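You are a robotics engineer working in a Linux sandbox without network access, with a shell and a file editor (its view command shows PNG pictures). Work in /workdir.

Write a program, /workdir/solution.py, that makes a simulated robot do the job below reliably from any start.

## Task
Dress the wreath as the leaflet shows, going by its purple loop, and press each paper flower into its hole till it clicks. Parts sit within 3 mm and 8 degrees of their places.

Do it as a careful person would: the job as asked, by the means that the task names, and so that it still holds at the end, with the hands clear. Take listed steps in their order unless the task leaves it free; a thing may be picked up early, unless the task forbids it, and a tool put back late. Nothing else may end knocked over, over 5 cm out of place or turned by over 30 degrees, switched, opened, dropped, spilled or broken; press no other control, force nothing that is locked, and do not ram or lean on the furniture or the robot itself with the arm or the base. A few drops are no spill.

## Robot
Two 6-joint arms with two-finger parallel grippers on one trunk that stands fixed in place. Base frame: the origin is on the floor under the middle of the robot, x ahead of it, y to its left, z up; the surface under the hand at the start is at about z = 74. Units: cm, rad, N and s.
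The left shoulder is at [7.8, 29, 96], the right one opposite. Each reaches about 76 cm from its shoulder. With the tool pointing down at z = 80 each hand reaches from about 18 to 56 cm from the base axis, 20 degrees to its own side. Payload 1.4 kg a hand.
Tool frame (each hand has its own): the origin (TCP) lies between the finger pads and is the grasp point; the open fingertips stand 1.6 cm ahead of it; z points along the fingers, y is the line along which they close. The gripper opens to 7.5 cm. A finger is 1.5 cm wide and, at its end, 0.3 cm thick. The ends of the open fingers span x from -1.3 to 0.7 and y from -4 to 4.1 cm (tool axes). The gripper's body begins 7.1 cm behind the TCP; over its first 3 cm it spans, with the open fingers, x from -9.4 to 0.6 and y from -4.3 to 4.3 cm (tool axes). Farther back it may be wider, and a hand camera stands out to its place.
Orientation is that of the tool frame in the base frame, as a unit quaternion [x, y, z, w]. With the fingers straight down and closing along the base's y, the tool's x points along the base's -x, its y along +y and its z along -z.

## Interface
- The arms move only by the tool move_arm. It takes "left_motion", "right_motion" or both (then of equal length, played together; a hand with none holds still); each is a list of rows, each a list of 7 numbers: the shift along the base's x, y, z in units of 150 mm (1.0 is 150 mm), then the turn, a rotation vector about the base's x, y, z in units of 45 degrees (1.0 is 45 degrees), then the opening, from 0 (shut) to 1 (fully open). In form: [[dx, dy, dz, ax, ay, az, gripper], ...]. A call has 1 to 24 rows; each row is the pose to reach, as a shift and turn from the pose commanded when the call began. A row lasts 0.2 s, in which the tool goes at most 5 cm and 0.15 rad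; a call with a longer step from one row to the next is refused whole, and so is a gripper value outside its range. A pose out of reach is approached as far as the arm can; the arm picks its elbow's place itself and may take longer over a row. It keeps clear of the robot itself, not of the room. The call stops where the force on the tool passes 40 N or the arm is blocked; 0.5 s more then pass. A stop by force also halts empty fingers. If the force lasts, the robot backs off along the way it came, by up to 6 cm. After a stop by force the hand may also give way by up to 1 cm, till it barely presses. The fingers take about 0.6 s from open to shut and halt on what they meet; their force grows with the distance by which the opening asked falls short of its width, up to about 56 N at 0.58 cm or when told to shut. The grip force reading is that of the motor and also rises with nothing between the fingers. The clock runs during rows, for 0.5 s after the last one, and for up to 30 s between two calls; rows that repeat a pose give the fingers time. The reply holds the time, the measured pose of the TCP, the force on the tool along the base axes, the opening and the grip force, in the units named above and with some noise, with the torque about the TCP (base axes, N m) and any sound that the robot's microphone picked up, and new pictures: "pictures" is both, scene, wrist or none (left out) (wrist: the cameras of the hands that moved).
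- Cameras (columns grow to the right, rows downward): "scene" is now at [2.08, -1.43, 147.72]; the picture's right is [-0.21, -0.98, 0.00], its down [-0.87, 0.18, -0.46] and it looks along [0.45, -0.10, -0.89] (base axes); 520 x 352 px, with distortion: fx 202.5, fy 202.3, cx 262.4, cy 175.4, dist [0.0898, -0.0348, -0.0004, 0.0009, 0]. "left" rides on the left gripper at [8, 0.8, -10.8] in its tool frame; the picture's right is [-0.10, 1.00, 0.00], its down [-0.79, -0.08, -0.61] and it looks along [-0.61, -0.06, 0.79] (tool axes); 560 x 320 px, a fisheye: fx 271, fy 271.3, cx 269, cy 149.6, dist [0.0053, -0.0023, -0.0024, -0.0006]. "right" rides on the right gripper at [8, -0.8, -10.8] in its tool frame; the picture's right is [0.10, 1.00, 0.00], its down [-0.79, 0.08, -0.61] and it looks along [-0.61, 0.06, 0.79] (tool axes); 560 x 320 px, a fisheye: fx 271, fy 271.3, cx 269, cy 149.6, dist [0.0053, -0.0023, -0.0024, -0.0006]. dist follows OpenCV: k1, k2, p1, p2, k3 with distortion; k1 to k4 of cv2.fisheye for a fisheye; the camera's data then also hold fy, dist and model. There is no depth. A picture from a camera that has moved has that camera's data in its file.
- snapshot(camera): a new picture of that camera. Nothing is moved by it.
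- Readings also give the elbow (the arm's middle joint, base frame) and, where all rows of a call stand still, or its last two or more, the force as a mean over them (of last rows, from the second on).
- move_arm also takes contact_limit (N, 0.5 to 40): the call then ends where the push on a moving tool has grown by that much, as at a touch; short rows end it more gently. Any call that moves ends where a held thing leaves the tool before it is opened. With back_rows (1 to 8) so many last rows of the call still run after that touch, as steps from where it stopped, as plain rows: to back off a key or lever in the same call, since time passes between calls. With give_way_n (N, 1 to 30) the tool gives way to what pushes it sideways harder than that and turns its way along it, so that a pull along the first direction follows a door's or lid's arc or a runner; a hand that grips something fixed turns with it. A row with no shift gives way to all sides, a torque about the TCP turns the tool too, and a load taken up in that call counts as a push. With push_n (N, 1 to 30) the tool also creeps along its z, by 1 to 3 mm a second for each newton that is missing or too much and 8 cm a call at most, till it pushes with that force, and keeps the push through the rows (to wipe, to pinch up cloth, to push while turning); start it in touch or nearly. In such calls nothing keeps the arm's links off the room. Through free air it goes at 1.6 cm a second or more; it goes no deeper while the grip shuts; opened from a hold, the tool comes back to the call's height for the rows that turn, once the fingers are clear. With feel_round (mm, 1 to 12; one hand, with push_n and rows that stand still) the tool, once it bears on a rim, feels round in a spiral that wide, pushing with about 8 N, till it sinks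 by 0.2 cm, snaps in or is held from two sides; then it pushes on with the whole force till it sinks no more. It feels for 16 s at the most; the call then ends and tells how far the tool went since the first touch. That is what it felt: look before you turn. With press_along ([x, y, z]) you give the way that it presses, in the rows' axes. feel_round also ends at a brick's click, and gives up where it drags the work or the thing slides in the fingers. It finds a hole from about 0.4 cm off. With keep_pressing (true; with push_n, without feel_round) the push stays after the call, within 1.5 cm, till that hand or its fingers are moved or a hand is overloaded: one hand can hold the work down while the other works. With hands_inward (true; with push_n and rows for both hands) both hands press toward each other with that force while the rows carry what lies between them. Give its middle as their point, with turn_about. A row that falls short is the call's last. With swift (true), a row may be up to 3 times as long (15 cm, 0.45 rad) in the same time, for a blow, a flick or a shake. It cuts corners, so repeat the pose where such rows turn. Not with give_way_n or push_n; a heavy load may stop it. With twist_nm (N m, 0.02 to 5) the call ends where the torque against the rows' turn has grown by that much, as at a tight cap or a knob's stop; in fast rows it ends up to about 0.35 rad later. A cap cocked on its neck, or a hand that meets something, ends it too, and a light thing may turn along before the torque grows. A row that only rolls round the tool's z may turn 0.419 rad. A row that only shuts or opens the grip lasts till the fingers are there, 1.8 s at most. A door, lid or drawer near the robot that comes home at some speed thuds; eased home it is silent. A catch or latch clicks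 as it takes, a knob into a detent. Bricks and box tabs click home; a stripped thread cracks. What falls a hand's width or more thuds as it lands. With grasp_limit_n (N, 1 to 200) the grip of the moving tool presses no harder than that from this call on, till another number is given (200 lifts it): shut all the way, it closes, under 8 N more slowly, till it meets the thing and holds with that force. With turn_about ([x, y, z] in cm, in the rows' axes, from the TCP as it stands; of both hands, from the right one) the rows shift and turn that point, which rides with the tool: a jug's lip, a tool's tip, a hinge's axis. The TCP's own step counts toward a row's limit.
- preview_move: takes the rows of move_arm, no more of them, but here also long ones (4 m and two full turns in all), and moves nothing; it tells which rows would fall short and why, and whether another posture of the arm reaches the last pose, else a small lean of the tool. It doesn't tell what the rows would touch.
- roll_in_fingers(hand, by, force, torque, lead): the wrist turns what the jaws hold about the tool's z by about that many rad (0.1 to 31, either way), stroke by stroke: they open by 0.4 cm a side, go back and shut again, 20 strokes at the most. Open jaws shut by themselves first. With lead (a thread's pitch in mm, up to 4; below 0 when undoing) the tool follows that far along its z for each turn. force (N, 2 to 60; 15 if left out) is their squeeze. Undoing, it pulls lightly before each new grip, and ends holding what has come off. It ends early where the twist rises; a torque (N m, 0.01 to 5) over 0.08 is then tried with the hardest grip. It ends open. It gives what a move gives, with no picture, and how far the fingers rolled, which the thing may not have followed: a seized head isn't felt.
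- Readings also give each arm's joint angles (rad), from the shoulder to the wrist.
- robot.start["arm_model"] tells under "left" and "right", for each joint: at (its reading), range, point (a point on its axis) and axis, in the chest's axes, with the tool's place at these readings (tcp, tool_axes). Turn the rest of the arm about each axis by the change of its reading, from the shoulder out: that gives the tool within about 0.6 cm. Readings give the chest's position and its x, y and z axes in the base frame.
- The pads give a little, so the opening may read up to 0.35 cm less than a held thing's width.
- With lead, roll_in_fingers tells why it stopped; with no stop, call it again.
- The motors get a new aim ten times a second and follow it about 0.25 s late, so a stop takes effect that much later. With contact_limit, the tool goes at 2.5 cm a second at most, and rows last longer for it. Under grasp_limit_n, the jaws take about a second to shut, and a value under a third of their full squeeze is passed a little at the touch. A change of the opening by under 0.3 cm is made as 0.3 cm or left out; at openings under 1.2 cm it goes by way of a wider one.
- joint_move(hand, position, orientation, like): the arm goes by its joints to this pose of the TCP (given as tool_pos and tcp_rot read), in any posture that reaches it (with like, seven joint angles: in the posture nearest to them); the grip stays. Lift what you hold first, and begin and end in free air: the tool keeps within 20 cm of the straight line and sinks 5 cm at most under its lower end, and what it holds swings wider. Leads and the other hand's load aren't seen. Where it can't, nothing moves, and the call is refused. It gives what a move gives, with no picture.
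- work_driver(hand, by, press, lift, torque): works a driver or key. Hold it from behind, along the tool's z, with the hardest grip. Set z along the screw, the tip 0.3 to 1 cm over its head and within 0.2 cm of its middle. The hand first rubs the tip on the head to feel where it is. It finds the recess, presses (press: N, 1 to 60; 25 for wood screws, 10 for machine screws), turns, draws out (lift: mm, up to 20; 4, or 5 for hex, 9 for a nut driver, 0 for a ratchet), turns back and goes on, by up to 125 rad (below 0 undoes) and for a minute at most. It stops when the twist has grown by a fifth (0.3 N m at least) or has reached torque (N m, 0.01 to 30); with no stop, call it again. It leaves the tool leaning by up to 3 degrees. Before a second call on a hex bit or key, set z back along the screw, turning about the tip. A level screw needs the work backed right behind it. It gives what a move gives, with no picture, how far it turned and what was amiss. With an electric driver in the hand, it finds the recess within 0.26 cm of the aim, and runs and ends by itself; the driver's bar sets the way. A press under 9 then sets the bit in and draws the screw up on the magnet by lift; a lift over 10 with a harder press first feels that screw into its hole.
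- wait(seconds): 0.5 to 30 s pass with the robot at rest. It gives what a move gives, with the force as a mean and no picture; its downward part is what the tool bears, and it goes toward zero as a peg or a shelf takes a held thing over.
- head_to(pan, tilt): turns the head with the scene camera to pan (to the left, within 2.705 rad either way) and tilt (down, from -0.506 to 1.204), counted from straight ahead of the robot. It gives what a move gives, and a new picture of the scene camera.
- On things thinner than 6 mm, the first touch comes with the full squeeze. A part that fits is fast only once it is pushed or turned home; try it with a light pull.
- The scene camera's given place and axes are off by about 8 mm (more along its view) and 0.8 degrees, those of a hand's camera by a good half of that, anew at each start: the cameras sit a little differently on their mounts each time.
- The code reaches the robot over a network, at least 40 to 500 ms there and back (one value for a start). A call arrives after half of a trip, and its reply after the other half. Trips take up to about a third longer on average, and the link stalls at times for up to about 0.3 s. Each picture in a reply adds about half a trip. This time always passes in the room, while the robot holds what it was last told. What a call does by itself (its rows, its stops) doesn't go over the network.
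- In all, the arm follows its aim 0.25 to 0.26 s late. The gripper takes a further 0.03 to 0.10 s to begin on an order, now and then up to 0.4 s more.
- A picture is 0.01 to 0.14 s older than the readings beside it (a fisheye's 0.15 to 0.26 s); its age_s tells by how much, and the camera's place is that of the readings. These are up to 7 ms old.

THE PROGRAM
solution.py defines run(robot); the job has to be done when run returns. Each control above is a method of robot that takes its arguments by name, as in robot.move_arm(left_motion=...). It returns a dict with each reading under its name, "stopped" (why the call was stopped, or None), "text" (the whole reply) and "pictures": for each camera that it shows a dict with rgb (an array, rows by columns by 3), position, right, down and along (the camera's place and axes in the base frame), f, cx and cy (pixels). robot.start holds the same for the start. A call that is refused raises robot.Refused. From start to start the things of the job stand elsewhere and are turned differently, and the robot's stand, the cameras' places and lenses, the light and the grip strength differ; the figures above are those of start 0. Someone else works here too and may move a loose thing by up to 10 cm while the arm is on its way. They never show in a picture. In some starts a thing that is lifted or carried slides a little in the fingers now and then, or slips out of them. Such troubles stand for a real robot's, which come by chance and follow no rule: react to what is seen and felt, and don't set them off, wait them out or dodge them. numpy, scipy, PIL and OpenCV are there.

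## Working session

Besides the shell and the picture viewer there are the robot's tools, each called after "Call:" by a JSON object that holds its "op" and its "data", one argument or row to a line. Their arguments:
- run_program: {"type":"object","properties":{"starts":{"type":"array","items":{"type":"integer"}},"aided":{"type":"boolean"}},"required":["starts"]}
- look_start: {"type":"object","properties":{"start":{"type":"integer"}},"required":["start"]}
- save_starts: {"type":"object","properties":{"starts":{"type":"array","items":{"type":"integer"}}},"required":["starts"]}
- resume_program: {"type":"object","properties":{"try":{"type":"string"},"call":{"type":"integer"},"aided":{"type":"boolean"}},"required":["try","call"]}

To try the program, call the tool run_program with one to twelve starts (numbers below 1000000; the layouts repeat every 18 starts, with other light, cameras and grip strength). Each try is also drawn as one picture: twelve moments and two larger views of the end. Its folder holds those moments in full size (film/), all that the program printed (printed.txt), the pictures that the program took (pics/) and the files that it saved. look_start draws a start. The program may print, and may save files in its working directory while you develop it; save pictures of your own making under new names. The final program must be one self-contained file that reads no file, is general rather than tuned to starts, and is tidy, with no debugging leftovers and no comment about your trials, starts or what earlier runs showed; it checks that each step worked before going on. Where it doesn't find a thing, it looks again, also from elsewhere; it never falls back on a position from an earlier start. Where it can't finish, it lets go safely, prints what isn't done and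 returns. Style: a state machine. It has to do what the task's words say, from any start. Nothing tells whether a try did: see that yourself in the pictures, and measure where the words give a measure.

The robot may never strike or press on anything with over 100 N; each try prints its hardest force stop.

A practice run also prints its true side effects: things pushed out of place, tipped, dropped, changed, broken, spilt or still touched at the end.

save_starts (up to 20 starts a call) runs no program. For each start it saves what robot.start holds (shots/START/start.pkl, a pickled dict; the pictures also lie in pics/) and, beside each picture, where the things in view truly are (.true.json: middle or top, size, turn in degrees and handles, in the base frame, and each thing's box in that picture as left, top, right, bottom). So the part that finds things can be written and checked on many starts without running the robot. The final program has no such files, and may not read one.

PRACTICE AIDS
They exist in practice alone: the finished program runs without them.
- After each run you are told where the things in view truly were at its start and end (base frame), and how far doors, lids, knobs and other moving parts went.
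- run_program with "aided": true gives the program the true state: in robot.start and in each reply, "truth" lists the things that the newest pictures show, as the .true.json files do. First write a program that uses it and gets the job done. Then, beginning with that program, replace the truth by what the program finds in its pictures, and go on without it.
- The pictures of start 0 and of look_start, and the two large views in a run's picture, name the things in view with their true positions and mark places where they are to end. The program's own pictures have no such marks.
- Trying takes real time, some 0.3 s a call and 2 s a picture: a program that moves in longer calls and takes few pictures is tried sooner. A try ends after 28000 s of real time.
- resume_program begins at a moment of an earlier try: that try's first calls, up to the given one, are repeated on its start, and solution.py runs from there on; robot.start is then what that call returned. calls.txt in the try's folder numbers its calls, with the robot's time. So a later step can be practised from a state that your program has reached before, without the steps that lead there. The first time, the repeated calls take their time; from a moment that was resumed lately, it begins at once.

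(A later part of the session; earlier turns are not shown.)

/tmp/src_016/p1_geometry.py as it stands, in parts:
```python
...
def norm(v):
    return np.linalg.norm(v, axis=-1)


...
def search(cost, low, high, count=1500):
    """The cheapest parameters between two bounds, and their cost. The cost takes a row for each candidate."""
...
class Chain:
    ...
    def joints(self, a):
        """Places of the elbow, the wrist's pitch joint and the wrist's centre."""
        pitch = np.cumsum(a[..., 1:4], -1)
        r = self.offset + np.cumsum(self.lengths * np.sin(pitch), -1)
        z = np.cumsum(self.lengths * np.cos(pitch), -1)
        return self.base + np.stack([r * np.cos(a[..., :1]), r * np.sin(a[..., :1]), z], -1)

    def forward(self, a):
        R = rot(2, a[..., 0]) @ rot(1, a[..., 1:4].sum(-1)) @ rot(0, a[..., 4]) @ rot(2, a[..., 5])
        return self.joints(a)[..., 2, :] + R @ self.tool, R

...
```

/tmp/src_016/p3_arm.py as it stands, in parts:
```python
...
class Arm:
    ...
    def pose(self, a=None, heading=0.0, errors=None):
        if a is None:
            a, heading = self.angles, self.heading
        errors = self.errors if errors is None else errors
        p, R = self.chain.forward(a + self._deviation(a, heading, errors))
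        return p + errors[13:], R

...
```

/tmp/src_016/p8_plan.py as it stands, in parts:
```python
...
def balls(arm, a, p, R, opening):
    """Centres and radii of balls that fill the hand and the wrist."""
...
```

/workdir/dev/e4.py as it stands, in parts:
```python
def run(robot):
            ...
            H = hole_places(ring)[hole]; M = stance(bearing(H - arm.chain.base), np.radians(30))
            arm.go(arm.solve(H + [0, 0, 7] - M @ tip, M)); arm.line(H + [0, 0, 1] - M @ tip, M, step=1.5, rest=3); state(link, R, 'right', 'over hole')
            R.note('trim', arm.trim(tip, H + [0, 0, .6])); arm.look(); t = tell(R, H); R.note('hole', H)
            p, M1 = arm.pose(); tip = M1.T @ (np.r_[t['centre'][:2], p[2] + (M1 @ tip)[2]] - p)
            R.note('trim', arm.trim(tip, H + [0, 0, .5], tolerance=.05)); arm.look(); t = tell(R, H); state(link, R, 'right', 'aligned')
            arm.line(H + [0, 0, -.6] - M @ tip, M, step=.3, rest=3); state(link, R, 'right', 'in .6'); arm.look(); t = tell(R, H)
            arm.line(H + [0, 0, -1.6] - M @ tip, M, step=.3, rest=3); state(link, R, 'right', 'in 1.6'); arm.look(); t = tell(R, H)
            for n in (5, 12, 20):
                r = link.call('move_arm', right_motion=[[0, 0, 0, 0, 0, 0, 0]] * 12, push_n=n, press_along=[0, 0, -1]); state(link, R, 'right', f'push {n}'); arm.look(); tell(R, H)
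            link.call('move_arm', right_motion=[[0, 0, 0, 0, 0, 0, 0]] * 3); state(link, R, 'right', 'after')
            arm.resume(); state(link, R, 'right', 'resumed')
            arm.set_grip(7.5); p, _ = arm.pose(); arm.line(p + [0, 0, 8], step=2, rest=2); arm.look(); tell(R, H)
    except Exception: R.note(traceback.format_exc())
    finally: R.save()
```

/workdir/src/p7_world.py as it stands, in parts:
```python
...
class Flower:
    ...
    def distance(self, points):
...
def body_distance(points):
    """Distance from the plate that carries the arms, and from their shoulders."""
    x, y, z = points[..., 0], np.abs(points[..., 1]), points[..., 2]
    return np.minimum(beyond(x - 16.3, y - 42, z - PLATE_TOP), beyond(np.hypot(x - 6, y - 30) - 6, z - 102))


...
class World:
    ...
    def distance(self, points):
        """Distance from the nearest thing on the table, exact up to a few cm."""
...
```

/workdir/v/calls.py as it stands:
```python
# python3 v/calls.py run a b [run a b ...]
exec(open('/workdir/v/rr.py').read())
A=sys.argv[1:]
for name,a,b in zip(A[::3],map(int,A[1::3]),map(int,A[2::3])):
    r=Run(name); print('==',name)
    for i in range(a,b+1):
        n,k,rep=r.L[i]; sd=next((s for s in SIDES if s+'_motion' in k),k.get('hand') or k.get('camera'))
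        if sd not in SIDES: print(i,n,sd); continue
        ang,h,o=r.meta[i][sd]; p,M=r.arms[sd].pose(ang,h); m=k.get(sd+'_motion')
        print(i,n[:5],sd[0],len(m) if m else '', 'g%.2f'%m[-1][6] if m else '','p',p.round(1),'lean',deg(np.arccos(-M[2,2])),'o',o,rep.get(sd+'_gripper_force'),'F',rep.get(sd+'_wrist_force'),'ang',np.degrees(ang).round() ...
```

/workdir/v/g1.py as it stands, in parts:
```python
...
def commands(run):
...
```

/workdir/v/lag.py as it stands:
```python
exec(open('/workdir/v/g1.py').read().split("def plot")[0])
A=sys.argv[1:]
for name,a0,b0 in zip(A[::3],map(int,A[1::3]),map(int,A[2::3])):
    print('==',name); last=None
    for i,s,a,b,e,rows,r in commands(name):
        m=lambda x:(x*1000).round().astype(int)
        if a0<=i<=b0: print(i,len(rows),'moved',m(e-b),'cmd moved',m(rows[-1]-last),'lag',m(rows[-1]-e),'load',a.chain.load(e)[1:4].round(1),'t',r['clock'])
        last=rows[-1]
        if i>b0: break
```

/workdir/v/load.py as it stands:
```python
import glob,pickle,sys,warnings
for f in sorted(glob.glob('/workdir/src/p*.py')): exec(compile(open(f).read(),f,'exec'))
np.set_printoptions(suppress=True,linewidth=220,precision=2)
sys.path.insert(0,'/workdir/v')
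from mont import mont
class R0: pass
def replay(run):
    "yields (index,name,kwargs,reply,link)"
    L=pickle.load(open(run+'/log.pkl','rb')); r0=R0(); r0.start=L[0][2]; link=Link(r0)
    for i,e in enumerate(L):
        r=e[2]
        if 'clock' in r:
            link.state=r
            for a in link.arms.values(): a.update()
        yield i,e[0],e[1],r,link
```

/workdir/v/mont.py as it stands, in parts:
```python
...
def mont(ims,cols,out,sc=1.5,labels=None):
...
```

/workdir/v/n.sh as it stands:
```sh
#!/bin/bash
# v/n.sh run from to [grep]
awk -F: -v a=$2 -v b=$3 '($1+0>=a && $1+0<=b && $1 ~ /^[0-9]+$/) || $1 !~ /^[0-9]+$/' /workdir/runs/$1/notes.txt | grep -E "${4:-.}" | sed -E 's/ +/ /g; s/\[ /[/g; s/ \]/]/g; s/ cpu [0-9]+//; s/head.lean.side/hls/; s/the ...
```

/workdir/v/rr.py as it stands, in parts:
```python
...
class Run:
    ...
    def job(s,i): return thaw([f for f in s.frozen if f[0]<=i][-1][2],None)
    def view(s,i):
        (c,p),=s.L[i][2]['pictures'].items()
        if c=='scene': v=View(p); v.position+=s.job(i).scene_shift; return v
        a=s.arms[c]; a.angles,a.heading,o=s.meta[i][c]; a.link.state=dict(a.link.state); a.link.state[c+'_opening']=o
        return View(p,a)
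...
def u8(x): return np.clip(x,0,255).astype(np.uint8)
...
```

```bash
cd /workdir; python3 - <<'E'
import re,glob,sys,numpy as np
np.set_printoptions(suppress=True,precision=2,linewidth=200)
F=[];L=[]
for f in sorted(glob.glob(f'/workdir/runs/016_*/notes.txt')):
    prev=''
    for l in open(f):
        if ' reach ' in l and '!!' not in l and 'grasp' in prev:
            v=[np.array(x.split(),float) for x in re.findall(r'\[([^]]*)\]',l)]
            if v:
                F.append(v[0]);L.append(v[-1]); g=re.search(r'side \[([^]]*)\] \[([^]]*)\].*gap (\S+) (\d+)',prev)
                if abs(v[0][1])>.35 or np.linalg.norm(v[-1])>.5: print(f.split('/')[-2][9:],l.split(':')[0],'hls',g[1],'o',g[2].split()[0],'gap',g[3],g[4],'|',' '.join(','.join('%.2f'%a for a in x) for x in v))
        prev=l
F=np.array(F);L=np.array(L);print(len(F)); print(np.percentile(np.abs(F),[50,80,90,95],axis=0).T,np.percentile(np.abs(L),[50,80,90,95],axis=0).T)
E
python3 v/lag.py 016_start10 287 294 016_start10 303 310 016_start16 195 201 016_start16 219 224 016_start15 256 262;  python3 v/calls.py 016_start10 288 292 016_start16 196 199
```

```text
10 293 hls -123, -38, 6 o 5.2 gap 0.43 14 | -0.23,-0.75,0.39 0.16,-0.06,-0.15 -0.38,-0.65,0.41
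10 310 hls -29, 38, 9 o 6.21 gap 0.81 30 | 0.69,-0.69,0.24 0.19,-0.24,0.49 0.28,-0.32,-0.12 0.50,-0.51,-0.28
12 185 hls -73, -20, 2 o 6.92 gap 0.62 14 | 0.26,0.38,-0.43 0.26,-0.49,0.41 0.06,0.38,-0.37 0.04,0.09,-0.41
14 69 hls -64, -19, -4 o 4.62 gap -0.02 3 | -0.55,0.41,0.41 -0.18,0.20,0.55 -0.59,0.59,0.35 -1.28,0.89,0.31
14 89 hls 24, -20, 4 o 7.48 gap 0.72 14 | -0.04,0.21,0.37 -0.04,0.24,0.37 0.46,0.10,0.34 0.00,0.09,0.51
16 201 hls 96, -23, 1 o 7.46 gap 0.15 6 | -0.21,0.18,0.76 -0.31,0.26,0.68 -0.29,0.33,0.68 -0.00,0.31,0.77
85
[[0.16 0.23 0.29 0.37]
 [0.13 0.21 0.28 0.34]
 [0.07 0.12 0.27 0.41]] [[0.08 0.15 0.23 0.29]
 [0.08 0.15 0.22 0.27]
 [0.07 0.17 0.29 0.4 ]]
== 016_start10
288 16 moved [ -394   316  -362   238 -1186   -82] cmd moved [ -401   322  -402   266 -1227   -84] lag [ -7  25  -9   3 -20  13] load [12.7  5.1  0.4] t 539.8
290 2 moved [ -4  10  27 -20  -4  -2] cmd moved [ -4   5  30 -36  -4 -12] lag [ -7  20  -7 -13 -20   3] load [12.7  5.1  0.4] t 541.6
291 9 moved [  35  140  -91 -127    2   44] cmd moved [  49  139  -73 -126   36   56] lag [  7  20  11 -13  14  15] load [13.1  5.1  0.5] t 544.0
292 4 moved [ 2 -5 35 -9 -2  7] cmd moved [  1 -75  56 -14 -14   1] lag [  5 -51  32 -17   2   9] load [13.   5.1  0.5] t 545.4
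293 4 moved [ -2  -5 -18   0  -3  -2] cmd moved [ -5  45 -36  18 -28  -9] lag [  2  -1  14   1 -23   2] load [13.1  5.1  0.5] t 546.7
294 7 moved [  0  -2 -15  20 -11   0] cmd moved [0 0 0 0 0 0] lag [  2   1  29 -19 -12   2] load [13.1  5.1  0.5] t 551.5
== 016_start10
304 22 moved [-283 -234   31  400 -696 1716] cmd moved [-296 -224   28  430 -727 1714] lag [ -5  37   6  12 -10  16] load [12.9  5.8  1.1] t 580.1
306 2 moved [-2 -4  2 -5  2 -4] cmd moved [ -2  -1 -31 -33   9 -41] lag [ -5  40 -26 -15  -3 -21] load [12.9  5.8  1.1] t 582.2
307 10 moved [  -9  211 -173  -65  -13  -14] cmd moved [ -12  207 -168  -40  -21  -10] lag [ -8  35 -21  10 -11 -16] load [13.6  5.9  1.1] t 584.8
308 5 moved [ -1 -17  28  12   4  -1] cmd moved [ -1 -78  57  15  27  -1] lag [ -8 -26   8  13  12 -16] load [13.5  5.8  1.1] t 586.3
309 4 moved [ -2  30 -38   0  -5   0] cmd moved [ -1  86 -58   7 -29  -1] lag [ -7  30 -12  20 -12 -17] load [13.6  5.8  1.1] t 587.7
310 4 moved [  2   5  -5 -14   3   0] cmd moved [  7 -37   8  12  33  17] lag [ -2 -11   1  46  19   0] load [13.6  5.9  1.1] t 589.0
== 016_start16
195 17 moved [ 283  229 -284  462  654 -691] cmd moved [ 294  292 -312  488  690 -717] lag [  6  27 -17  13  19 -13] load [11.8  4.9  0.2] t 416.0
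197 3 moved [ -7  26 -51  53  -2 -56] cmd moved [-17  27 -52  53 -36 -66] lag [ -4  28 -19  13 -15 -23] load [11.9  4.9  0.2] t 418.8
198 10 moved [ -21   92   51 -159   -3  -35] cmd moved [ -24  105   83 -193   -2  -26] lag [ -7  41  13 -21 -14 -14] load [12.1  4.7  0.2] t 421.5
199 4 moved [ -2   0   2  -7   0 -11] cmd moved [-1  1  4 -5 14 -1] lag [ -6  42  15 -20   0  -3] load [12.1  4.7  0.2] t 423.1
200 5 moved [ 2  0  1 -4  0  2] cmd moved [  6  -1  17 -16   0  24] lag [ -2  42  32 -32   0  18] load [12.1  4.7  0.2] t 424.9
201 4 moved [  0  -5   0   9 -21   0] cmd moved [  2 -47 -36  68 -33 -18] lag [  0   0  -4  27 -13   0] load [12.   4.8  0.2] t 426.5
== 016_start16
219 16 moved [ 198  180 -269  426  539 -759] cmd moved [ 213  184 -328  487  576 -782] lag [  8  25 -60  63   9 -21] load [12.9  5.5  0.9] t 484.9
221 3 moved [ 13   8  -4 -14  30  -2] cmd moved [ 11  10   7 -40  30   0] lag [  6  26 -49  37   8 -19] load [13.   5.5  0.9] t 487.7
222 9 moved [ -19  199 -174  -56   -7  -21] cmd moved [ -36  219 -199  -28  -40  -22] lag [-10  46 -74  65 -25 -19] load [13.4  5.5  0.9] t 490.3
223 4 moved [  3   0  10 -35  19   0] cmd moved [ 10 -53  70 -88  49  19] lag [ -3  -6 -14  12   5   0] load [13.5  5.5  0.9] t 491.9
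224 7 moved [ -2  -3  14 -38  11   4] cmd moved [0 0 0 0 0 0] lag [ -1  -3 -28  50  -6  -4] load [13.5  5.5  1. ] t 497.0
== 016_start15
256 14 moved [  225    74    35    97   407 -1057] cmd moved [  223    90    32    90   403 -1043] lag [  5  26   8  11  16 -11] load [12.8  5.5  0.8] t 509.6
258 3 moved [ -5  40 -46   9  -7 -16] cmd moved [-16  44 -77  17 -35 -22] lag [ -6  30 -23  19 -12 -18] load [12.9  5.5  0.8] t 512.1
259 10 moved [ -23  208 -172  -37  -12  -25] cmd moved [ -24  213 -187  -65  -12  -23] lag [ -8  36 -39  -9 -12 -16] load [13.4  5.4  0.8] t 514.7
260 4 moved [ 2  0 -4 -7  9  0] cmd moved [  8 -42  35 -14  37  16] lag [ -2  -6   0 -15  16   0] load [13.4  5.5  0.8] t 516.0
261 7 moved [-2  0 -2 -3 17  0] cmd moved [0 0 0 0 0 0] lag [  0  -6   2 -12  -1   0] load [13.4  5.5  0.8] t 521.6
262 3 moved [0 0 0 0 0 0] cmd moved [0 0 0 0 0 0] lag [  0  -6   2 -12  -1   0] load [13.4  5.5  0.8] t 522.8
== 016_start10
288 move_ l 16 g0.69 p [63.8 17.8 82.3] lean 37 o 5.1 0.1 F [-13.0, 7.7, 0.9] ang [-25  70  30  64 -35  98] 
289 snaps l   p [63.8 17.8 82.3] lean 37 o 5.1 None F None ang [-25  70  30  64 -35  98] 
290 move_ l 2 g0.69 p [63.4 17.8 81.1] lean 37 o 5.1 0.1 F [4.3, -2.3, 2.0] ang [-25  70  32  63 -36  98] 
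291 move_ l 9 g0.69 p [65.7 18.6 76.7] lean 38 o 5.1 0.2 F [-0.4, -0.9, 2.2] ang [-23  78  26  56 -36 101] 
292 move_ l 4 g0.69 p [65.2 19.  76. ] lean 38 o 5.1 0.1 F [13.5, -7.2, -4.0] ang [-23  78  28  55 -36 101] 
== 016_start16
196 snaps l   p [57.3 13.5 82.9] lean 23 o 6.4 None F None ang [  -7   58   45   68   21 -102] 
197 move_ l 3 g0.99 p [57.4 13.4 82.9] lean 23 o 7.51 0.0 F [-13.6, 1.7, 0.2] ang [  -7   59   42   71   21 -105] 
198 move_ l 10 g0.99 p [57.7 12.3 77.3] lean 23 o 7.48 0.1 F [-1.8, 1.3, 5.7] ang [  -8   65   45   62   20 -107] 
199 move_ l 4 g0.99 p [57.8 12.2 77.3] lean 23 o 7.48 0.1 F [6.5, 0.8, 7.0] ang [  -9   65   45   62   20 -108] 
```

```bash
cd /workdir; cat v/g1.py | head -30; python3 - <<'E'
exec(open('/workdir/v/g1.py').read().split("def plot")[0])
for name,idx in(('016_start12',(82,)),('016_start11',(303,304))):
    r=Run(name)
    for i,s,a,b,e,rows,rep in commands(name):
        if i in idx:
            j=r.job(i); arm=r.arms[s]; p,M=arm.pose(rows); c,rad=balls(arm,rows,p,M,7.5); g=j.flower.distance(c)-rad
            print(name,i,fl(j.flower),'\n gap',g.min(1).round(1),'\n ball',g.argmin(1),'\n low',(c[...,2]-rad).min(1).round(1),np.degrees(rows[[0,-1]]).round())
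        if i>max(idx): break
E
```

```text
exec(open('/workdir/v/load.py').read())
def commands(run):
    "yield i,side,arm,angles before,angles after,rows(joint),reply"
    cmd=None
    for i,n,k,r,link in replay('/workdir/runs/'+run):
        if cmd is None: cmd={s:link.arms[s].chain.forward(link.arms[s].angles) for s in SIDES}; prev={s:link.arms[s].angles for s in SIDES}
        if n=='joint_move': cmd[k['hand']]=np.array(k['position']),Rotation.from_quat(k['orientation']).as_matrix()
        for s in SIDES:
            a=link.arms[s]
            if s+'_motion' in k:
                m=np.array(k[s+'_motion']); P=cmd[s][0]+15*m[:,:3]; Q=turn(m[:,3:6]*np.pi/4)@cmd[s][1]
                rows=a.chain.inverse(P,Q); cmd[s]=P[-1],Q[-1]
                yield i,s,a,prev[s],a.angles,rows,r
            prev[s]=a.angles
def plot(pts,xr,yr,lines=(),size=(380,260),title=''):
    im=np.full((size[1],size[0],3),255,np.uint8); P=lambda x,y:(int((x-xr[0])/(xr[1]-xr[0])*size[0]),int((yr[1]-y)/(yr[1]-yr[0])*size[1]))
    for x in np.linspace(*xr,9): cv2.line(im,P(x,yr[0]),P(x,yr[1]),(225,)*3)
    for y in np.linspace(*yr,13): cv2.line(im,P(xr[0],y),P(xr[1],y),(225,)*3)
    for l in lines: cv2.polylines(im,[np.array([P(*q) for q in l])],False,(0,0,0))
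    for x,y,c in pts: cv2.circle(im,P(x,y),2,c,-1)
    cv2.putText(im,title,(4,12),0,.4,(0,0,0)); return im
if __name__=='__main__':
    runs=[f'014_start{s}' for s in (0,1,2,3,4,6,7,13)]; ims=[]
    for n,run in enumerate(runs):
        D={s:[] for s in SIDES}
        for i,s,a,b,e,rows,r in commands(run):
            if r['stopped'] or len(rows)<4 or np.abs(rows[-1]-rows[-3]).max()>1e-6: continue
            d=np.diff(rows[:,1]); d=d[np.abs(d)>2e-4]
            if not len(d) or abs(e[1]-b[1])<.01 or np.sign(d[-1])!=np.sign(e[1]-b[1]): continue
            D[s].append((a.chain.load(e)[1],1000*(rows[-1,1]-e[1]),(0,0,255) if d[-1]>0 else (255,0,0)))Traceback (most recent call last):
  File "<stdin>", line 3, in <module>
NameError: name 'Run' is not defined. Did you mean: 'run'?
```

```bash
cd /workdir; python3 - <<'E'
exec(open('/workdir/v/g1.py').read().split("def plot")[0]); exec(open('/workdir/v/rr.py').read())
for name,idx in(('016_start12',(82,)),('016_start11',(303,304))):
    r=Run(name)
    for i,s,a,b,e,rows,rep in commands(name):
        if i in idx:
            j=r.job(i); arm=r.arms[s]; p,M=arm.pose(rows); c,rad=balls(arm,rows,p,M,7.5); g=j.flower.distance(c)-rad
            print(name,i,fl(j.flower),'\n gap',g.min(1).round(1),'\n ball',g.argmin(1),'\n low',(c[...,2]-rad).min(1).round(1),np.degrees(rows[[0,-1]]).round(),rep['text'][-200:])
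        if i>max(idx): break
E
```

```text
016_start12 82 yellow [ 48.7 -17.7  76.9] t0 az0 tries 0.25 
 gap [4.5 5.6 7.1 7.6 8.3 9.  8.3 7.8 7.5 6.6 6.  5.7 4.9 3.5 3.1 3.1 3.1 3.1] 
 ball [ 0  0  0  0  0  1  1  1  0  0  0  0 13 13 13 13 13 13] 
 low [81.2 83.  85.  85.6 86.3 87.1 86.4 85.9 85.5 84.5 83.7 83.1 82.  80.7 80.4 80.4 80.4 80.4] [[ 39.  50.  65.  56.  57.  -8.]
 [  7.  42.  71.  66. -31. -77.]] 6.1]
right joints allow a turn about the tool's z of: [3.491, -0.698]
chest position: [-0.01, 0.02, 96.0]
chest axes: [[1.0, 0.0, 0.0], [0.0, 1.0, 0.0], [0.0, 0.0, 1.0]]
head pan, tilt: [0.002, 1.052]
016_start11 303 yellow [70.3 39.1 76.1] t52 az-155 tries 0.25 
 gap [ 5.9  6.8  7.9  9.2 10.  10.9 12.  13.2 12.6 12.2 11.9 11.8 11.6] 
 ball [ 1  0  0  0  0  0  0  0  0  0  0  0 13] 
 low [82.4 83.9 85.4 87.  87.8 88.7 89.6 90.7 89.9 89.3 88.6 87.5 86.5] [[   4.   51.   59.   27.  -21. -102.]
 [  14.   48.   60.   14.    7.  -11.]] 2.3]
left joints allow a turn about the tool's z of: [2.269, -1.745]
chest position: [0.02, -0.01, 96.02]
chest axes: [[1.0, 0.0, 0.0], [0.0, 1.0, 0.0], [0.0, 0.0, 1.0]]
head pan, tilt: [0.002, 1.051]
016_start11 304 yellow [70.3 39.1 76.1] t52 az-155 tries 0.25 
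 gap [10.3  9.   7.9  6.9  6.   5.   4.4  4.   4.   4.   4.   4. ] 
 ball [13 13 13 13 13 13 13 13 13 13 13 13] 
 low [85.4 84.4 83.5 82.7 82.1 80.9 79.7 78.1 77.8 77.8 77.8 77.8] [[14. 48. 61. 13.  9. -4.]
 [15. 55. 68.  7. 29. 49.]] 2.3]
left joints allow a turn about the tool's z of: [1.222, -2.967]
chest position: [0.02, -0.01, 96.02]
chest axes: [[1.0, 0.0, 0.0], [0.0, 1.0, 0.0], [0.0, 0.0, 1.0]]
head pan, tilt: [0.002, 1.051]
```

```bash
cd /workdir; W=220 v/n.sh 016_start14 44 73 ; python3 v/calls.py 016_start14 49 56 016_start14 64 72; python3 - <<'E'
exec(open('/workdir/v/g1.py').read().split("def plot")[0]); exec(open('/workdir/v/rr.py').read())
for name in sorted(n.split('/')[-1] for n in glob.glob('runs/016_start*')):
    r=Run(name); out=[]; free=[]
    for i,s,a,b,e,rows,rep in commands(name):
        arm=r.arms[s]; p,M=arm.chain.forward(rows); c,rad=balls(arm,rows,p,M,rep[s+'_opening']); g=body_distance(c)-rad
        if "robot's body" in rep['text']: k=np.unravel_index(g.argmin(),g.shape); out.append(f'{i}:{g.min():.1f}b{k[1]}')
        elif g.min()<1.2: free.append(f'{i}:{g.min():.1f}b{np.unravel_index(g.argmin(),g.shape)[1]}')
    print(name,'BODY',' '.join(out),'\n    free',' '.join(free))
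E
```

```text
 [80. 43.25 1.57 14. 6.75 84.]
 [82.14 -47.57 0.97 3.77 7.36 84.]]
44: seated 0 missing 0 ring [40.53 -3.66 -0.01] boards [36.37 24.87 -0.03 36.98 -31.88 -0.01]
44: INSPECT clock 92.0 right red [20.2 -33.8 76.8] ? tries 0 hole None
48: fit t 176 [19.71 -35.28 75.56] slip [0.03 -0.15 -0.1] like 0.93
48: locate True 2 red [19.7 -35.3 75.2] t180 az18 tries 0.25 centre [19.7 -35.3 76.5] truth rose [20.4, -35.7, 76.3] t180
48: PLAN clock 105.1 right red [19.7 -35.3 75.2] t180 az18 tries 0.25 hole None
48: grasp left cost 25.09 hls [40, -28, -23] [5.13 0.34 1.3] slant 152 skew 23 gap -0.21 12
48: grasp right cost 15.73 hls [10, -32, 10] [7.45 0.16 1.2] slant 148 skew -10 gap 0.04 6
48: TAKE clock 105.1 right red [19.7 -35.3 75.2] t180 az18 tries 0.25 hole None
50: fit t 178 [19.7 -35.31 75.75] slip [0.01 0.03 0.] like 0.92
50: locate True 3 red [19.7 -35.2 75.4] t180 az48 tries 0.25 centre [19.7 -35.2 76.6] truth rose [20.4, -35.7, 76.3] t180
50: grasp right cost 14.29 hls [10, -33, 6] [7.5 0.08 1.22] slant 147 skew -6 gap 0.11 6
52: !! move_arm stopped in row 9 (right hand): the force on the tool passed its limit at 40 N (the readings are from after the stop);  []
53: reach [-1.33 -0.56 1.12]
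55: SURVEY clock 121.2 right red [19.7 -35.2 75.4] ? tries 1.25 hole None
57: seated 0 missing 0 ring [40.53 -3.67 -0.01] boards [37. -31.91 -0.01 36.37 24.88 -0.03]
57: INSPECT clock 124.8 right red [20.2 -33.8 76.8] ? tries 1.25 hole None
61: fit t 179 [19.66 -35.21 75.43] slip [-0.01 -0.12 -0.09] like 0.92
61: locate True 2 red [19.7 -35.2 75.2] t180 az71 tries 1.5 centre [19.7 -35.2 76.4] truth rose [20.4, -35.7, 76.3] t180
61: PLAN clock 136.2 right red [19.7 -35.2 75.2] t180 az71 tries 1.5 hole None
61: grasp left cost 20.35 hls [-107, 51, -5] [4.31 -0.1 1.29] slant -129 skew 5 gap -0.29 4
61: grasp right cost 18.03 hls [-65, -17, -6] [4.52 0.2 1.16] slant 163 skew 6 gap -0.07 6
61: TAKE clock 136.2 right red [19.7 -35.2 75.2] t180 az71 tries 1.5 hole None
62: !! move_arm ["right : row 19 (row 19: the arm would meet the robot's body; short by 0.7 cm and 0.052 rad)"]
64: fit t 178 [19.67 -35.2 75.61] slip [-0.01 0.08 -0.01] like 0.91
64: locate True 3 red [19.7 -35.2 75.3] t180 az29 tries 1.5 centre [19.7 -35.2 76.5] truth rose [20.4, -35.7, 76.3] t180
64: grasp right cost 17.43 hls [-64, -19, -4] [4.62 0.15 1.16] slant 161 skew 4 gap -0.02 3
69: reach [-0.55 0.41 0.41] [-0.18 0.2 0.55] [-0.59 0.59 0.35] [-1.28 0.89 0.31]
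71: !! move_arm ["right : row 3 (row 3: the arm would meet the robot's body; short by 0.8 cm and 0.0 rad)"]
71: REFUSED joint_move it found no way there; nothing moved
71: !! joint_move refused: it found no way there; nothing moved []
72: !! move_arm ["right : row 1 (row 1: the arm would meet the robot's body; short by 0.7 cm and 0.017 rad)"]
72: REFUSED joint_move it found no way there; nothing moved
72: !! joint_move refused: it found no way there; nothing moved []
72: SURVEY clock 158.4 right red [19.7 -35.2 75.3] ? tries 2.5 hole None
== 016_start14
49 move_ r 14 g0.99 p [ 22.  -35.7  82.1] lean 34 o 7.51 0.1 F [0.5, -0.7, 2.4] ang [-14  33 105  75   1 -23] 
50 snaps r   p [ 22.  -35.7  82.1] lean 34 o 7.51 None F None ang [-14  33 105  75   1 -23] 
51 move_ r 3 g1.00 p [ 22.  -35.3  82.3] lean 33 o 7.51 0.0 F [4.9, -1.3, -2.2] ang [-12  32 105  74   2 -19] 
52 move_ r 10 g1.00 p [ 19.8 -35.   78. ] lean 36 o 7.48 0.1 F [1.4, 1.5, 2.1] ang [-12  39 110  65   3 -19] stopped in row 9 (right hand): the force on the tool passed 
53 joint r   p [ 19.8 -35.   78.1] lean 36 o 7.48 0.1 F [0.4, 0.5, 1.9] ang [-12  39 110  65   3 -19] 
54 move_ r 3 g1.00 p [ 19.8 -35.   78.1] lean 36 o 7.48 0.1 F [0.7, 0.0, -0.3] ang [-12  39 110  65   3 -19] 
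55 move_ r 8 g1.00 p [ 20.  -35.   85.1] lean 35 o 7.51 0.0 F [-1.7, 1.2, -4.2] ang [-12  26 108  79   3 -19] 
56 move_ r 14 g1.00 p [ 13.  -52.3 102. ] lean 12 o 7.51 0.1 F [0.9, 0.1, -4.2] ang [-72  -6  86  86   0  -1] 
== 016_start14
64 snaps r   p [ 20.9 -36.4  82.7] lean 17 o 4.49 None F None ang [-39  14 119  62  -7  27] 
65 move_ r 2 g0.62 p [ 20.6 -36.4  82.6] lean 19 o 4.49 0.2 F [-2.9, 4.6, -0.7] ang [-39  16 118  63  -7  27] 
66 move_ r 10 g0.62 p [ 19.3 -35.3  77. ] lean 20 o 4.52 1.0 F [-1.7, 1.2, 10.6] ang [-39  26 124  49  -7  28] 
67 move_ r 4 g0.62 p [ 19.6 -35.6  77. ] lean 20 o 4.52 0.8 F [-5.1, 2.2, 10.8] ang [-39  26 123  49  -7  28] 
68 move_ r 5 g0.62 p [ 19.1 -35.3  77. ] lean 21 o 4.52 1.5 F [-2.3, -1.2, 14.7] ang [-39  26 124  49  -7  28] 
69 move_ r 4 g0.62 p [ 18.5 -34.9  77.2] lean 23 o 4.52 0.9 F [-1.1, 0.2, 2.8] ang [-39  27 124  50  -7  28] 
70 move_ r 3 g0.75 p [ 18.9 -35.   77.1] lean 22 o 5.6 0.1 F [-0.8, -0.1, 1.7] ang [-39  27 124  50  -7  29] 
71 move_ r 8 g0.75 p [ 19.3 -35.3  79. ] lean 21 o 5.63 0.2 F [1.0, 2.9, -3.2] ang [-39  23 122  55  -7  28] 
72 move_ r 8 g0.75 p [ 19.2 -35.2  79.1] lean 22 o 5.63 0.2 F [0.6, 1.9, -2.7] ang [-39  23 122  55  -7  28] 
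016_start0 BODY 52:0.6b17 
    free 54:1.1b17 129:0.5b1 130:0.9b1 210:0.9b34 211:0.9b34 258:0.9b13
016_start10 BODY  
    free 
016_start11 BODY  
    free 
016_start12 BODY  
    free 
016_start13 BODY 193:-1.6b34 196:-2.9b34 199:-4.2b34 206:-1.8b34 209:-3.2b34 212:-4.4b34 219:-1.9b34 222:-3.2b34 225:-4.4b34 
    free 
016_start14 BODY 62:1.2b20 71:0.6b17 72:-1.5b13 181:5.6b14 184:1.9b24 194:1.8b25 198:1.1b25 
    free 52:1.1b34 66:1.1b34 68:0.6b34
016_start15 BODY  
    free 
016_start16 BODY  
    free 
016_start17 BODY 79:-0.7b34 137:-2.7b34 140:-4.6b34 143:-6.3b34 150:-2.7b34 153:-4.6b34 156:-6.3b34 163:-2.7b34 166:-4.6b34 169:-6.3b34 199:-1.1b34 202:-2.9b34 205:-4.5b34 212:-1.1b34 215:-2.9b34 218:-4.5b34 225:-1.2b34 228:-2.9b34 231:-4.5b34 
    free 
016_start5 BODY  
    free 
016_start8 BODY  
    free 
016_start9 BODY  
    free 
```

```bash
cd /workdir; ls runs/016_start14 runs/016_start14/film | head -40; python3 -c "
import cv2,glob
f=sorted(glob.glob('/workdir/runs/016_start14/film/*'))
print(f); im=cv2.imread(f[0]); print(im.shape)"
```

```text
runs/016_start14:
calls.txt
film
film.png
frozen.pkl
log.pkl
notes.txt
pics
printed.txt
solution.py
views.pkl

runs/016_start14/film:
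00_0s.png
01_26s.png
02_71s.png
03_94s.png
04_125s.png
05_174s.png
06_232s.png
07_320s.png
08_417s.png
09_476s.png
10_553s.png
11_604s.png
['/workdir/runs/016_start14/film/00_0s.png', '/workdir/runs/016_start14/film/01_26s.png', '/workdir/runs/016_start14/film/02_71s.png', '/workdir/runs/016_start14/film/03_94s.png', '/workdir/runs/016_start14/film/04_125s.png', '/workdir/runs/016_start14/film/05_174s.png', '/workdir/runs/016_start14/film/06_232s.png', '/workdir/runs/016_start14/film/07_320s.png', '/workdir/runs/016_start14/film/08_417s.png', '/workdir/runs/016_start14/film/09_476s.png', '/workdir/runs/016_start14/film/10_553s.png', '/workdir/runs/016_start14/film/11_604s.png']
(400, 640, 3)
```

```bash
cd /workdir; python3 - <<'E'
exec(open('/workdir/v/g1.py').read().split("def plot")[0]); exec(open('/workdir/v/rr.py').read())
r=Run('016_start14')
ims=[cv2.imread('runs/016_start14/film/'+f) for f in('03_94s.png','04_125s.png')]
for i in (46,48,50,178,180,183):
    ims.append(cv2.resize(u8(r.view(i).rgb[...,::-1]),(640,400)))
mont(ims,3,'v/a.png',.8,['94s','125s','46','48','50','178','180','183'])
for i,s,a,b,e,rows,rep in commands('016_start14'):
    if i in(62,181,184,194,198):
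        import re
        arm=r.arms[s]; p,M=arm.chain.forward(rows); c,rad=balls(arm,rows,p,M,rep[s+'_opening']); g=body_distance(c)-rad
        print(i,re.search(r"right : row.*",rep['text'])[0][:130]); k=int(re.search(r"\(row (\d+)",rep['text'])[1])-1
        print('  n',len(rows),'ang',np.degrees(rows[k]).round(),'p',p[k],'joints',arm.chain.joints(rows[k]).ravel(),'gap',g[k].min(),g[k].argmin(),c[k,g[k].argmin()])
    if i==52: 
        arm=r.arms[s]; p,M=arm.pose(e); c,rad=balls(arm,e,p,M,7.5); g=body_distance(c)-rad; print('52',g.min(),g.argmin(),c[-4:], rep['text'][:300])
E
```

```text
52 1.441898510668728 0 [[ 24.05 -35.7   89.79]
 [ 19.88 -37.56  92.42]
 [ 37.22 -36.55  85.73]
 [ 36.77 -36.45  94.94]] clock: 116.6
left_tool_pos: [14.12, 54.52, 102.65]
left_tcp_rot: [-0.581, 0.803, 0.076, 0.105]
left_wrist_force: [0.0, -0.4, 0.1]
left_wrist_torque: [0.0, -0.03, -0.01]
left_opening: 7.51
left_gripper_force: 0.1
left_joint angles: [-1.251, -0.108, 0.0, 1.73, 1.26, 1.571, 0.002]
left_elbow: [5.69, 29Traceback (most recent call last):
  File "<stdin>", line 11, in <module>
TypeError: 'NoneType' object is not subscriptable
```

View /workdir/v/a.png

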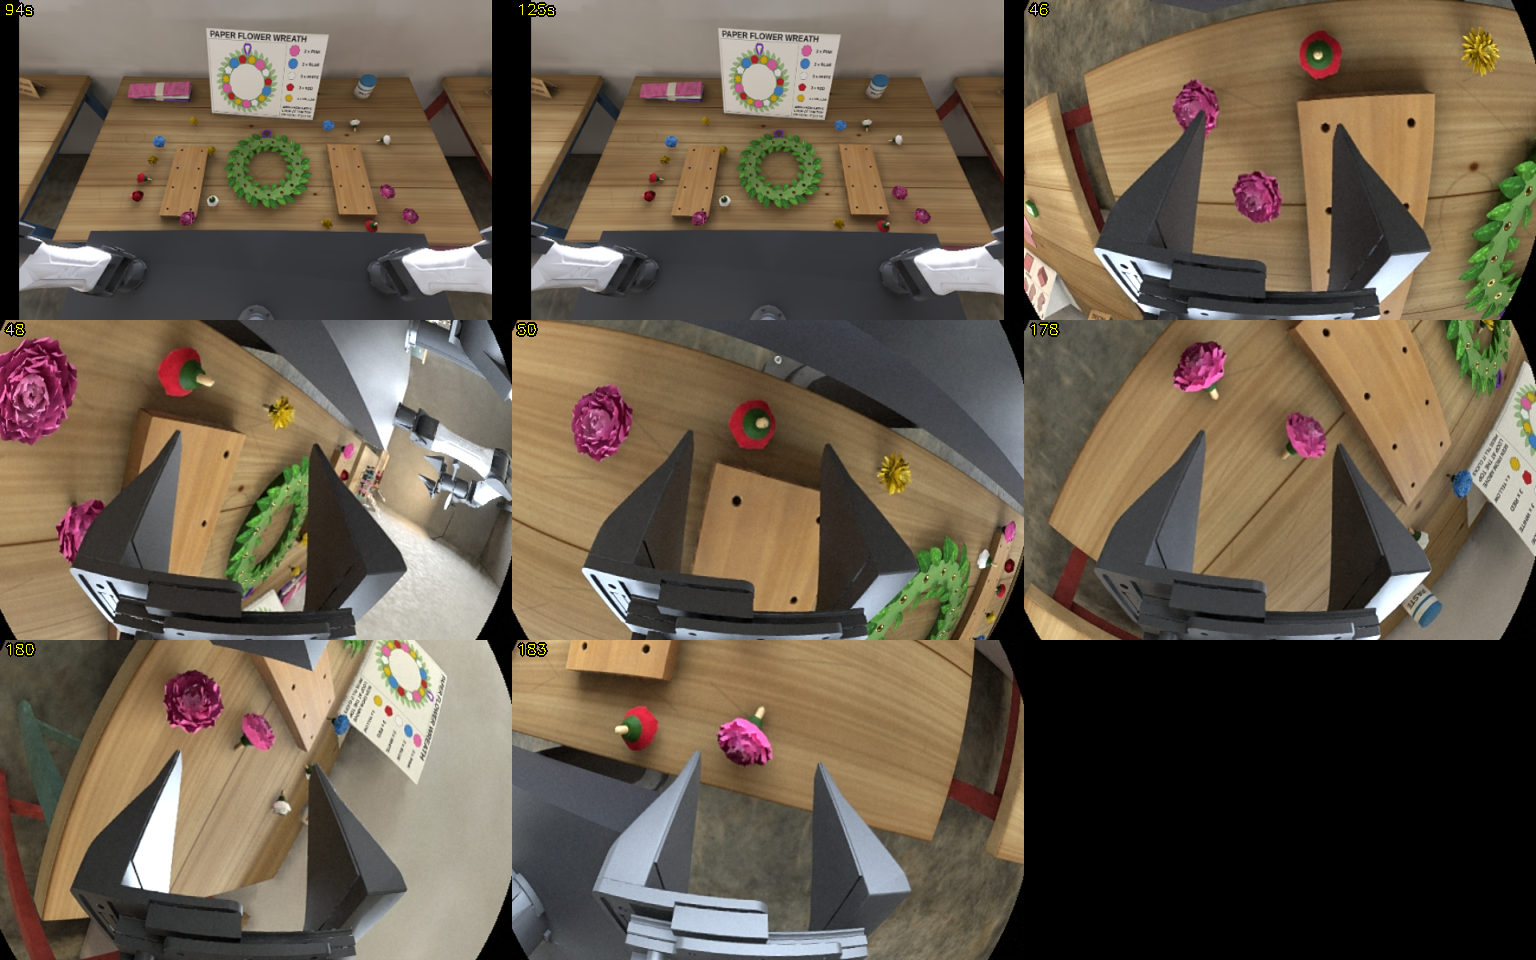

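```bash
cd /workdir; python3 - <<'E'
exec(open('/workdir/v/g1.py').read().split("def plot")[0]); exec(open('/workdir/v/rr.py').read())
r=Run('016_start14')
for i,n,k,rep,link in replay('runs/016_start14'):
    if "robot's body" in rep.get('text',''):
        a=link.arms['right']; ang=a.angles; p,M=a.chain.forward(ang); c,rad=balls(a,ang,p,M,a.opening); g=body_distance(c)-rad
        m=np.array(k['right_motion'])
        print(i,[l for l in rep['text'].split('\n') if 'body' in l][0][-130:],len(m)); print('   ang',np.degrees(ang).round(),'p',p,'joints',a.chain.joints(ang).ravel(),'gap',g.min().round(1),g.argmin(),c[g.argmin()])
E
W=200 v/n.sh 016_start14 176 203 'grasp|reach|!!'; python3 v/calls.py 016_start14 180 188 016_start14 72 75; cat v/s6.py
```

```text
62 ut of reach, approached as far as the arm can: row 19 (row 19: the arm would meet the robot's body; short by 0.7 cm and 0.052 rad) 22
   ang [-39.  14. 119.  62.  -7.  27.] p [ 21.87 -37.53  82.56] joints [ 12.68 -35.36 121.55  27.11 -46.89 104.38  25.61 -45.69  97.24] gap 2.4 20 [ 19.49 -39.46  85.69]
71 nd out of reach, approached as far as the arm can: row 3 (row 3: the arm would meet the robot's body; short by 0.8 cm and 0.0 rad) 8
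   ang [-39.  23. 122.  55.  -7.  28.] p [ 20.31 -36.32  78.79] joints [ 15.36 -37.69 120.37  26.6  -46.9   99.75  24.68 -45.33  92.78] gap 0.5 20 [ 17.53 -38.53  82.01]
72  out of reach, approached as far as the arm can: row 1 (row 1: the arm would meet the robot's body; short by 0.7 cm and 0.017 rad) 8
   ang [-39.  23. 122.  55.  -7.  28.] p [ 20.22 -36.25  78.87] joints [ 15.36 -37.69 120.37  26.62 -46.91  99.76  24.67 -45.31  92.81] gap 0.4 20 [ 17.46 -38.48  82.09]
181 ut of reach, approached as far as the arm can: row 20 (row 20: the arm would meet the robot's body; short by 0.4 cm and 0.035 rad) 23
   ang [-85.   3. 133.  47. -27.  90.] p [ 19.1  -49.18  84.18] joints [  6.27 -33.2  122.35   7.81 -50.91 104.45   7.78 -50.63  97.06] gap 2.7 24 [ 13.63 -45.56  87.91]
184  out of reach, approached as far as the arm can: row 3 (row 3: the arm would meet the robot's body; short by 0.8 cm and 0.035 rad) 3
   ang [-85.   3. 134.  45. -27.  90.] p [ 18.93 -49.02  83.7 ] joints [  6.26 -33.44 122.34   7.62 -50.67 103.97   7.6  -50.39  96.58] gap 2.8 24 [ 13.51 -45.7   87.42]
194 ut of reach, approached as far as the arm can: row 19 (row 19: the arm would meet the robot's body; short by 0.3 cm and 0.035 rad) 22
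   ang [-77.   0. 131.  50. -18. 100.] p [ 19.99 -48.63  83.86] joints [  6.46 -32.02 122.38  10.81 -50.43 105.69  10.77 -50.29  98.3 ] gap 2.5 21 [ 16.78 -45.21  86.54]
198 nd out of reach, approached as far as the arm can: row 3 (row 3: the arm would meet the robot's body; short by 1.2 cm and 0.0 rad) 10
   ang [-77.   1. 132.  48. -17. 102.] p [ 19.76 -48.84  83.15] joints [  6.55 -32.41 122.38  10.78 -50.34 105.15  10.76 -50.23  97.75] gap 2.7 25 [ 12.12 -45.55  86.89]
180: grasp left cost 70.86 hls [-134, 60, 22] [5.2 -0.52 0.92] slant 83 skew -30 gap -3.13 34
180: grasp right cost 3.86 hls [-175, -23, -5] [6.62 -0.32 0.64] slant 32 skew -24 gap 0.68 14
181: !! move_arm ["right : row 20 (row 20: the arm would meet the robot's body; short by 0.4 cm and 0.035 rad)"]
183: grasp right cost 3.15 hls [-175, -24, -5] [5.93 -0.09 0.6] slant 32 skew -21 gap 0.59 15
184: !! move_arm ["right : row 3 (row 3: the arm would meet the robot's body; short by 0.8 cm and 0.035 rad)"]
193: grasp left cost 72.9 hls [58, -43, -23] [5.24 0.07 1.14] slant -54 skew 32 gap -1.47 31
193: grasp right cost 6.15 hls [-176, -13, -6] [6.07 -0.03 0.74] slant 42 skew -23 gap 0.67 14
194: !! move_arm ["right : row 19 (row 19: the arm would meet the robot's body; short by 0.3 cm and 0.035 rad)"]
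196: grasp right cost 5.98 hls [-176, -12, -6] [5.84 -0.06 0.86] slant 44 skew -20 gap 0.51 14
198: !! move_arm ["right : row 3 (row 3: the arm would meet the robot's body; short by 1.2 cm and 0.0 rad)"]
199: reach [-0.72 -0.48 5.83]
== 016_start14
180 snaps r   p [ 17.6 -48.1  84.9] lean 49 o 7.51 None F None ang [-82  33  97  81 -43 -43] 
181 move_ r 23 g0.88 p [ 18.7 -46.7  83.5] lean 23 o 6.61 0.0 F [-2.4, -4.2, 0.5] ang [-85   3 133  47 -27  90] 
182 joint r   p [ 18.6 -46.8  83.5] lean 23 o 6.61 0.1 F [1.5, -1.0, 0.2] ang [-85   3 133  47 -27  90] 
183 snaps r   p [ 18.6 -46.8  83.5] lean 23 o 6.61 None F None ang [-85   3 133  47 -27  90] 
184 move_ r 3 g0.79 p [ 18.5 -46.5  83.1] lean 23 o 5.92 0.0 F [1.9, 0.0, 4.2] ang [-85   3 134  45 -27  90] 
185 joint r   p [ 18.5 -46.5  83.1] lean 23 o 5.92 0.0 F [0.5, -0.1, 0.2] ang [-85   3 134  45 -27  90] 
186 move_ r 3 g0.94 p [ 18.6 -47.1  83.2] lean 23 o 7.02 0.1 F [1.9, -0.8, 0.3] ang [-85   3 133  45 -27  90] 
187 move_ r 8 g0.94 p [ 18.7 -47.1  90.3] lean 23 o 7.02 0.1 F [0.6, 0.4, -4.4] ang [-85  -9 124  65 -27  91] 
188 move_ r 16 g0.94 p [ 13.  -52.4 102. ] lean 12 o 7.02 0.0 F [-2.1, 3.1, -4.5] ang [-72  -5  86  86   0   1] 
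== 016_start14
72 move_ r 8 g0.75 p [ 19.2 -35.2  79.1] lean 22 o 5.63 0.2 F [0.6, 1.9, -2.7] ang [-39  23 122  55  -7  28] 
73 move_ r 17 g0.75 p [ 13.3 -52.4 102.4] lean 12 o 5.63 0.0 F [2.1, 1.1, 2.7] ang [-72  -5  85  87  -1   0] 
74 snapshot scene
75 move_ r 16 g1.00 p [ 25.4 -20.4  85.2] lean 28 o 7.51 0.1 F [1.1, -1.9, 2.3] ang [ -1  12 117  60 -30  22] 
# ideal executor: planner only
exec(open("/workdir/v/s5.py").read().split("\nif __name__")[0])
rng=np.random.default_rng(1)
def sim(s):
    link,w,T=make(s); arms=list(link.arms.values()); sv=SV.get(s)
    v=scene(s); w.boards=[b+np.r_[sv['true'][:2]-sv['ring'][:2],0] for b in sv['boards']]
    if len(w.boards)>1 and norm(w.boards[0][:2]-w.boards[1][:2])<24: w.boards=w.boards[:1]
    w.table=np.minimum.reduce([PLAN[...,0]-max(w.ring[0]-22,20),63-np.abs(PLAN[...,1]-w.ring[1]),w.ring[0]+45-PLAN[...,0]]).clip(0).astype(np.float32)
    roses=['red','white']*4
    for t in T:
        if 'head' not in t['name']: continue
        col={'peon':'pink','hydr':'blue','chry':'yellow'}.get(t['name'][:4]) or roses.pop(); c=np.array(t['centre']); k=KINDS[col]
        best=None
        for _ in range(30):
            ax=direction(np.radians(t['tilt']),rng.uniform(0,6.3)); f=Flower(col,c+(k.waist-t['size'][2]/2)*ax,ax)
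            g=min(w.distance(lifted(f.waist[None,:2],76.1))[0]-k.width/2+.3,w.distance(lifted(f.tip[None,:2],75))[0]-.3)
            if best is None or g>best[0]: best=(g,f)
            if g>0: break
        w.flowers.append(best[1])
    n=0;out=[];relays=0;last=None
    while w.flowers and n<45:
        n+=1
        R_=lambda P:np.array([norm((P-a.chain.base)[...,:2]) for a in arms])
        def delay(f):
            h=R_(w.holes[w.free_holes(f.colour)]); r=h[:,h.min(0).argmax()]; return .2*R_(f.waist)[r.argmin()]-r.min()+15*f.tries-20*(f is last)
        f=min(w.flowers,key=delay); ol={a:insertion_costs(w,a,f.colour) for a in arms}; t0=time.time()
        G={a:plan_grasp(w,a,f,ol) for a in arms}; a=min(G,key=lambda a:G[a].cost); g=G[a]; t1=time.time()
        tilt=np.degrees(np.arccos(f.axis[2])); hold=Flower(f.colour,(f.waist-g.p)@g.R*[1,0,1],f.axis@g.R)
        c,r=balls(a,a.solve(g.p,g.R),g.p,g.R,g.opening); gap=(w.distance(c)-r)
        d=f'{f.colour[:3]} {f.waist[:2].round()} t{tilt:.0f} {a.side[0]} cost {g.cost:.1f} lean {np.degrees(g.numbers[1]):.0f} side {np.degrees(g.numbers[2]):.0f} sl {np.degrees(slant_of(hold.axis)):.0f} skew {np.degrees(np.arcsin(hold.axis[1])):.0f} d{g.numbers[5]:.1f} gap {gap.min():.2f}@{gap.argmin()}'
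        if g.cost>HOPELESS+4*f.tries: f.tries+=1; last=None; out.append((9,d+' POSTPONED')); continue
        w.flowers.remove(f); cost,k,h=plan_insertion(w,a,hold)
        if cost<detour_cost(ol,f.kind,slant_of(hold.axis))+1.5: w.seated.add(k); out.append((g.cost,d+f' -> hole {k} {cost:.1f}'))
        else:
            c,p,R=plan_lay_down(w,a,hold,ol); last=Flower(f.colour,p+R@hold.waist,R@hold.axis,f.tries+.5); tl=np.degrees(np.arccos(last.axis[2])); w.settle(last,-UP); w.flowers.append(last); relays+=1
            out.append((g.cost,d+f' -> lay {last.waist.round()} t{tl:.0f} cost {c:.1f} ({t1-t0:.1f}s {time.time()-t1:.1f}s)'))
    print('==',s,w.ring,'seated',len(w.seated),'relays',relays,'steps',n)
    for c,d in out:
        if c>float(sys.argv[1]): print('  ',d)
for s in map(int,sys.argv[2:]): sim(s)
```

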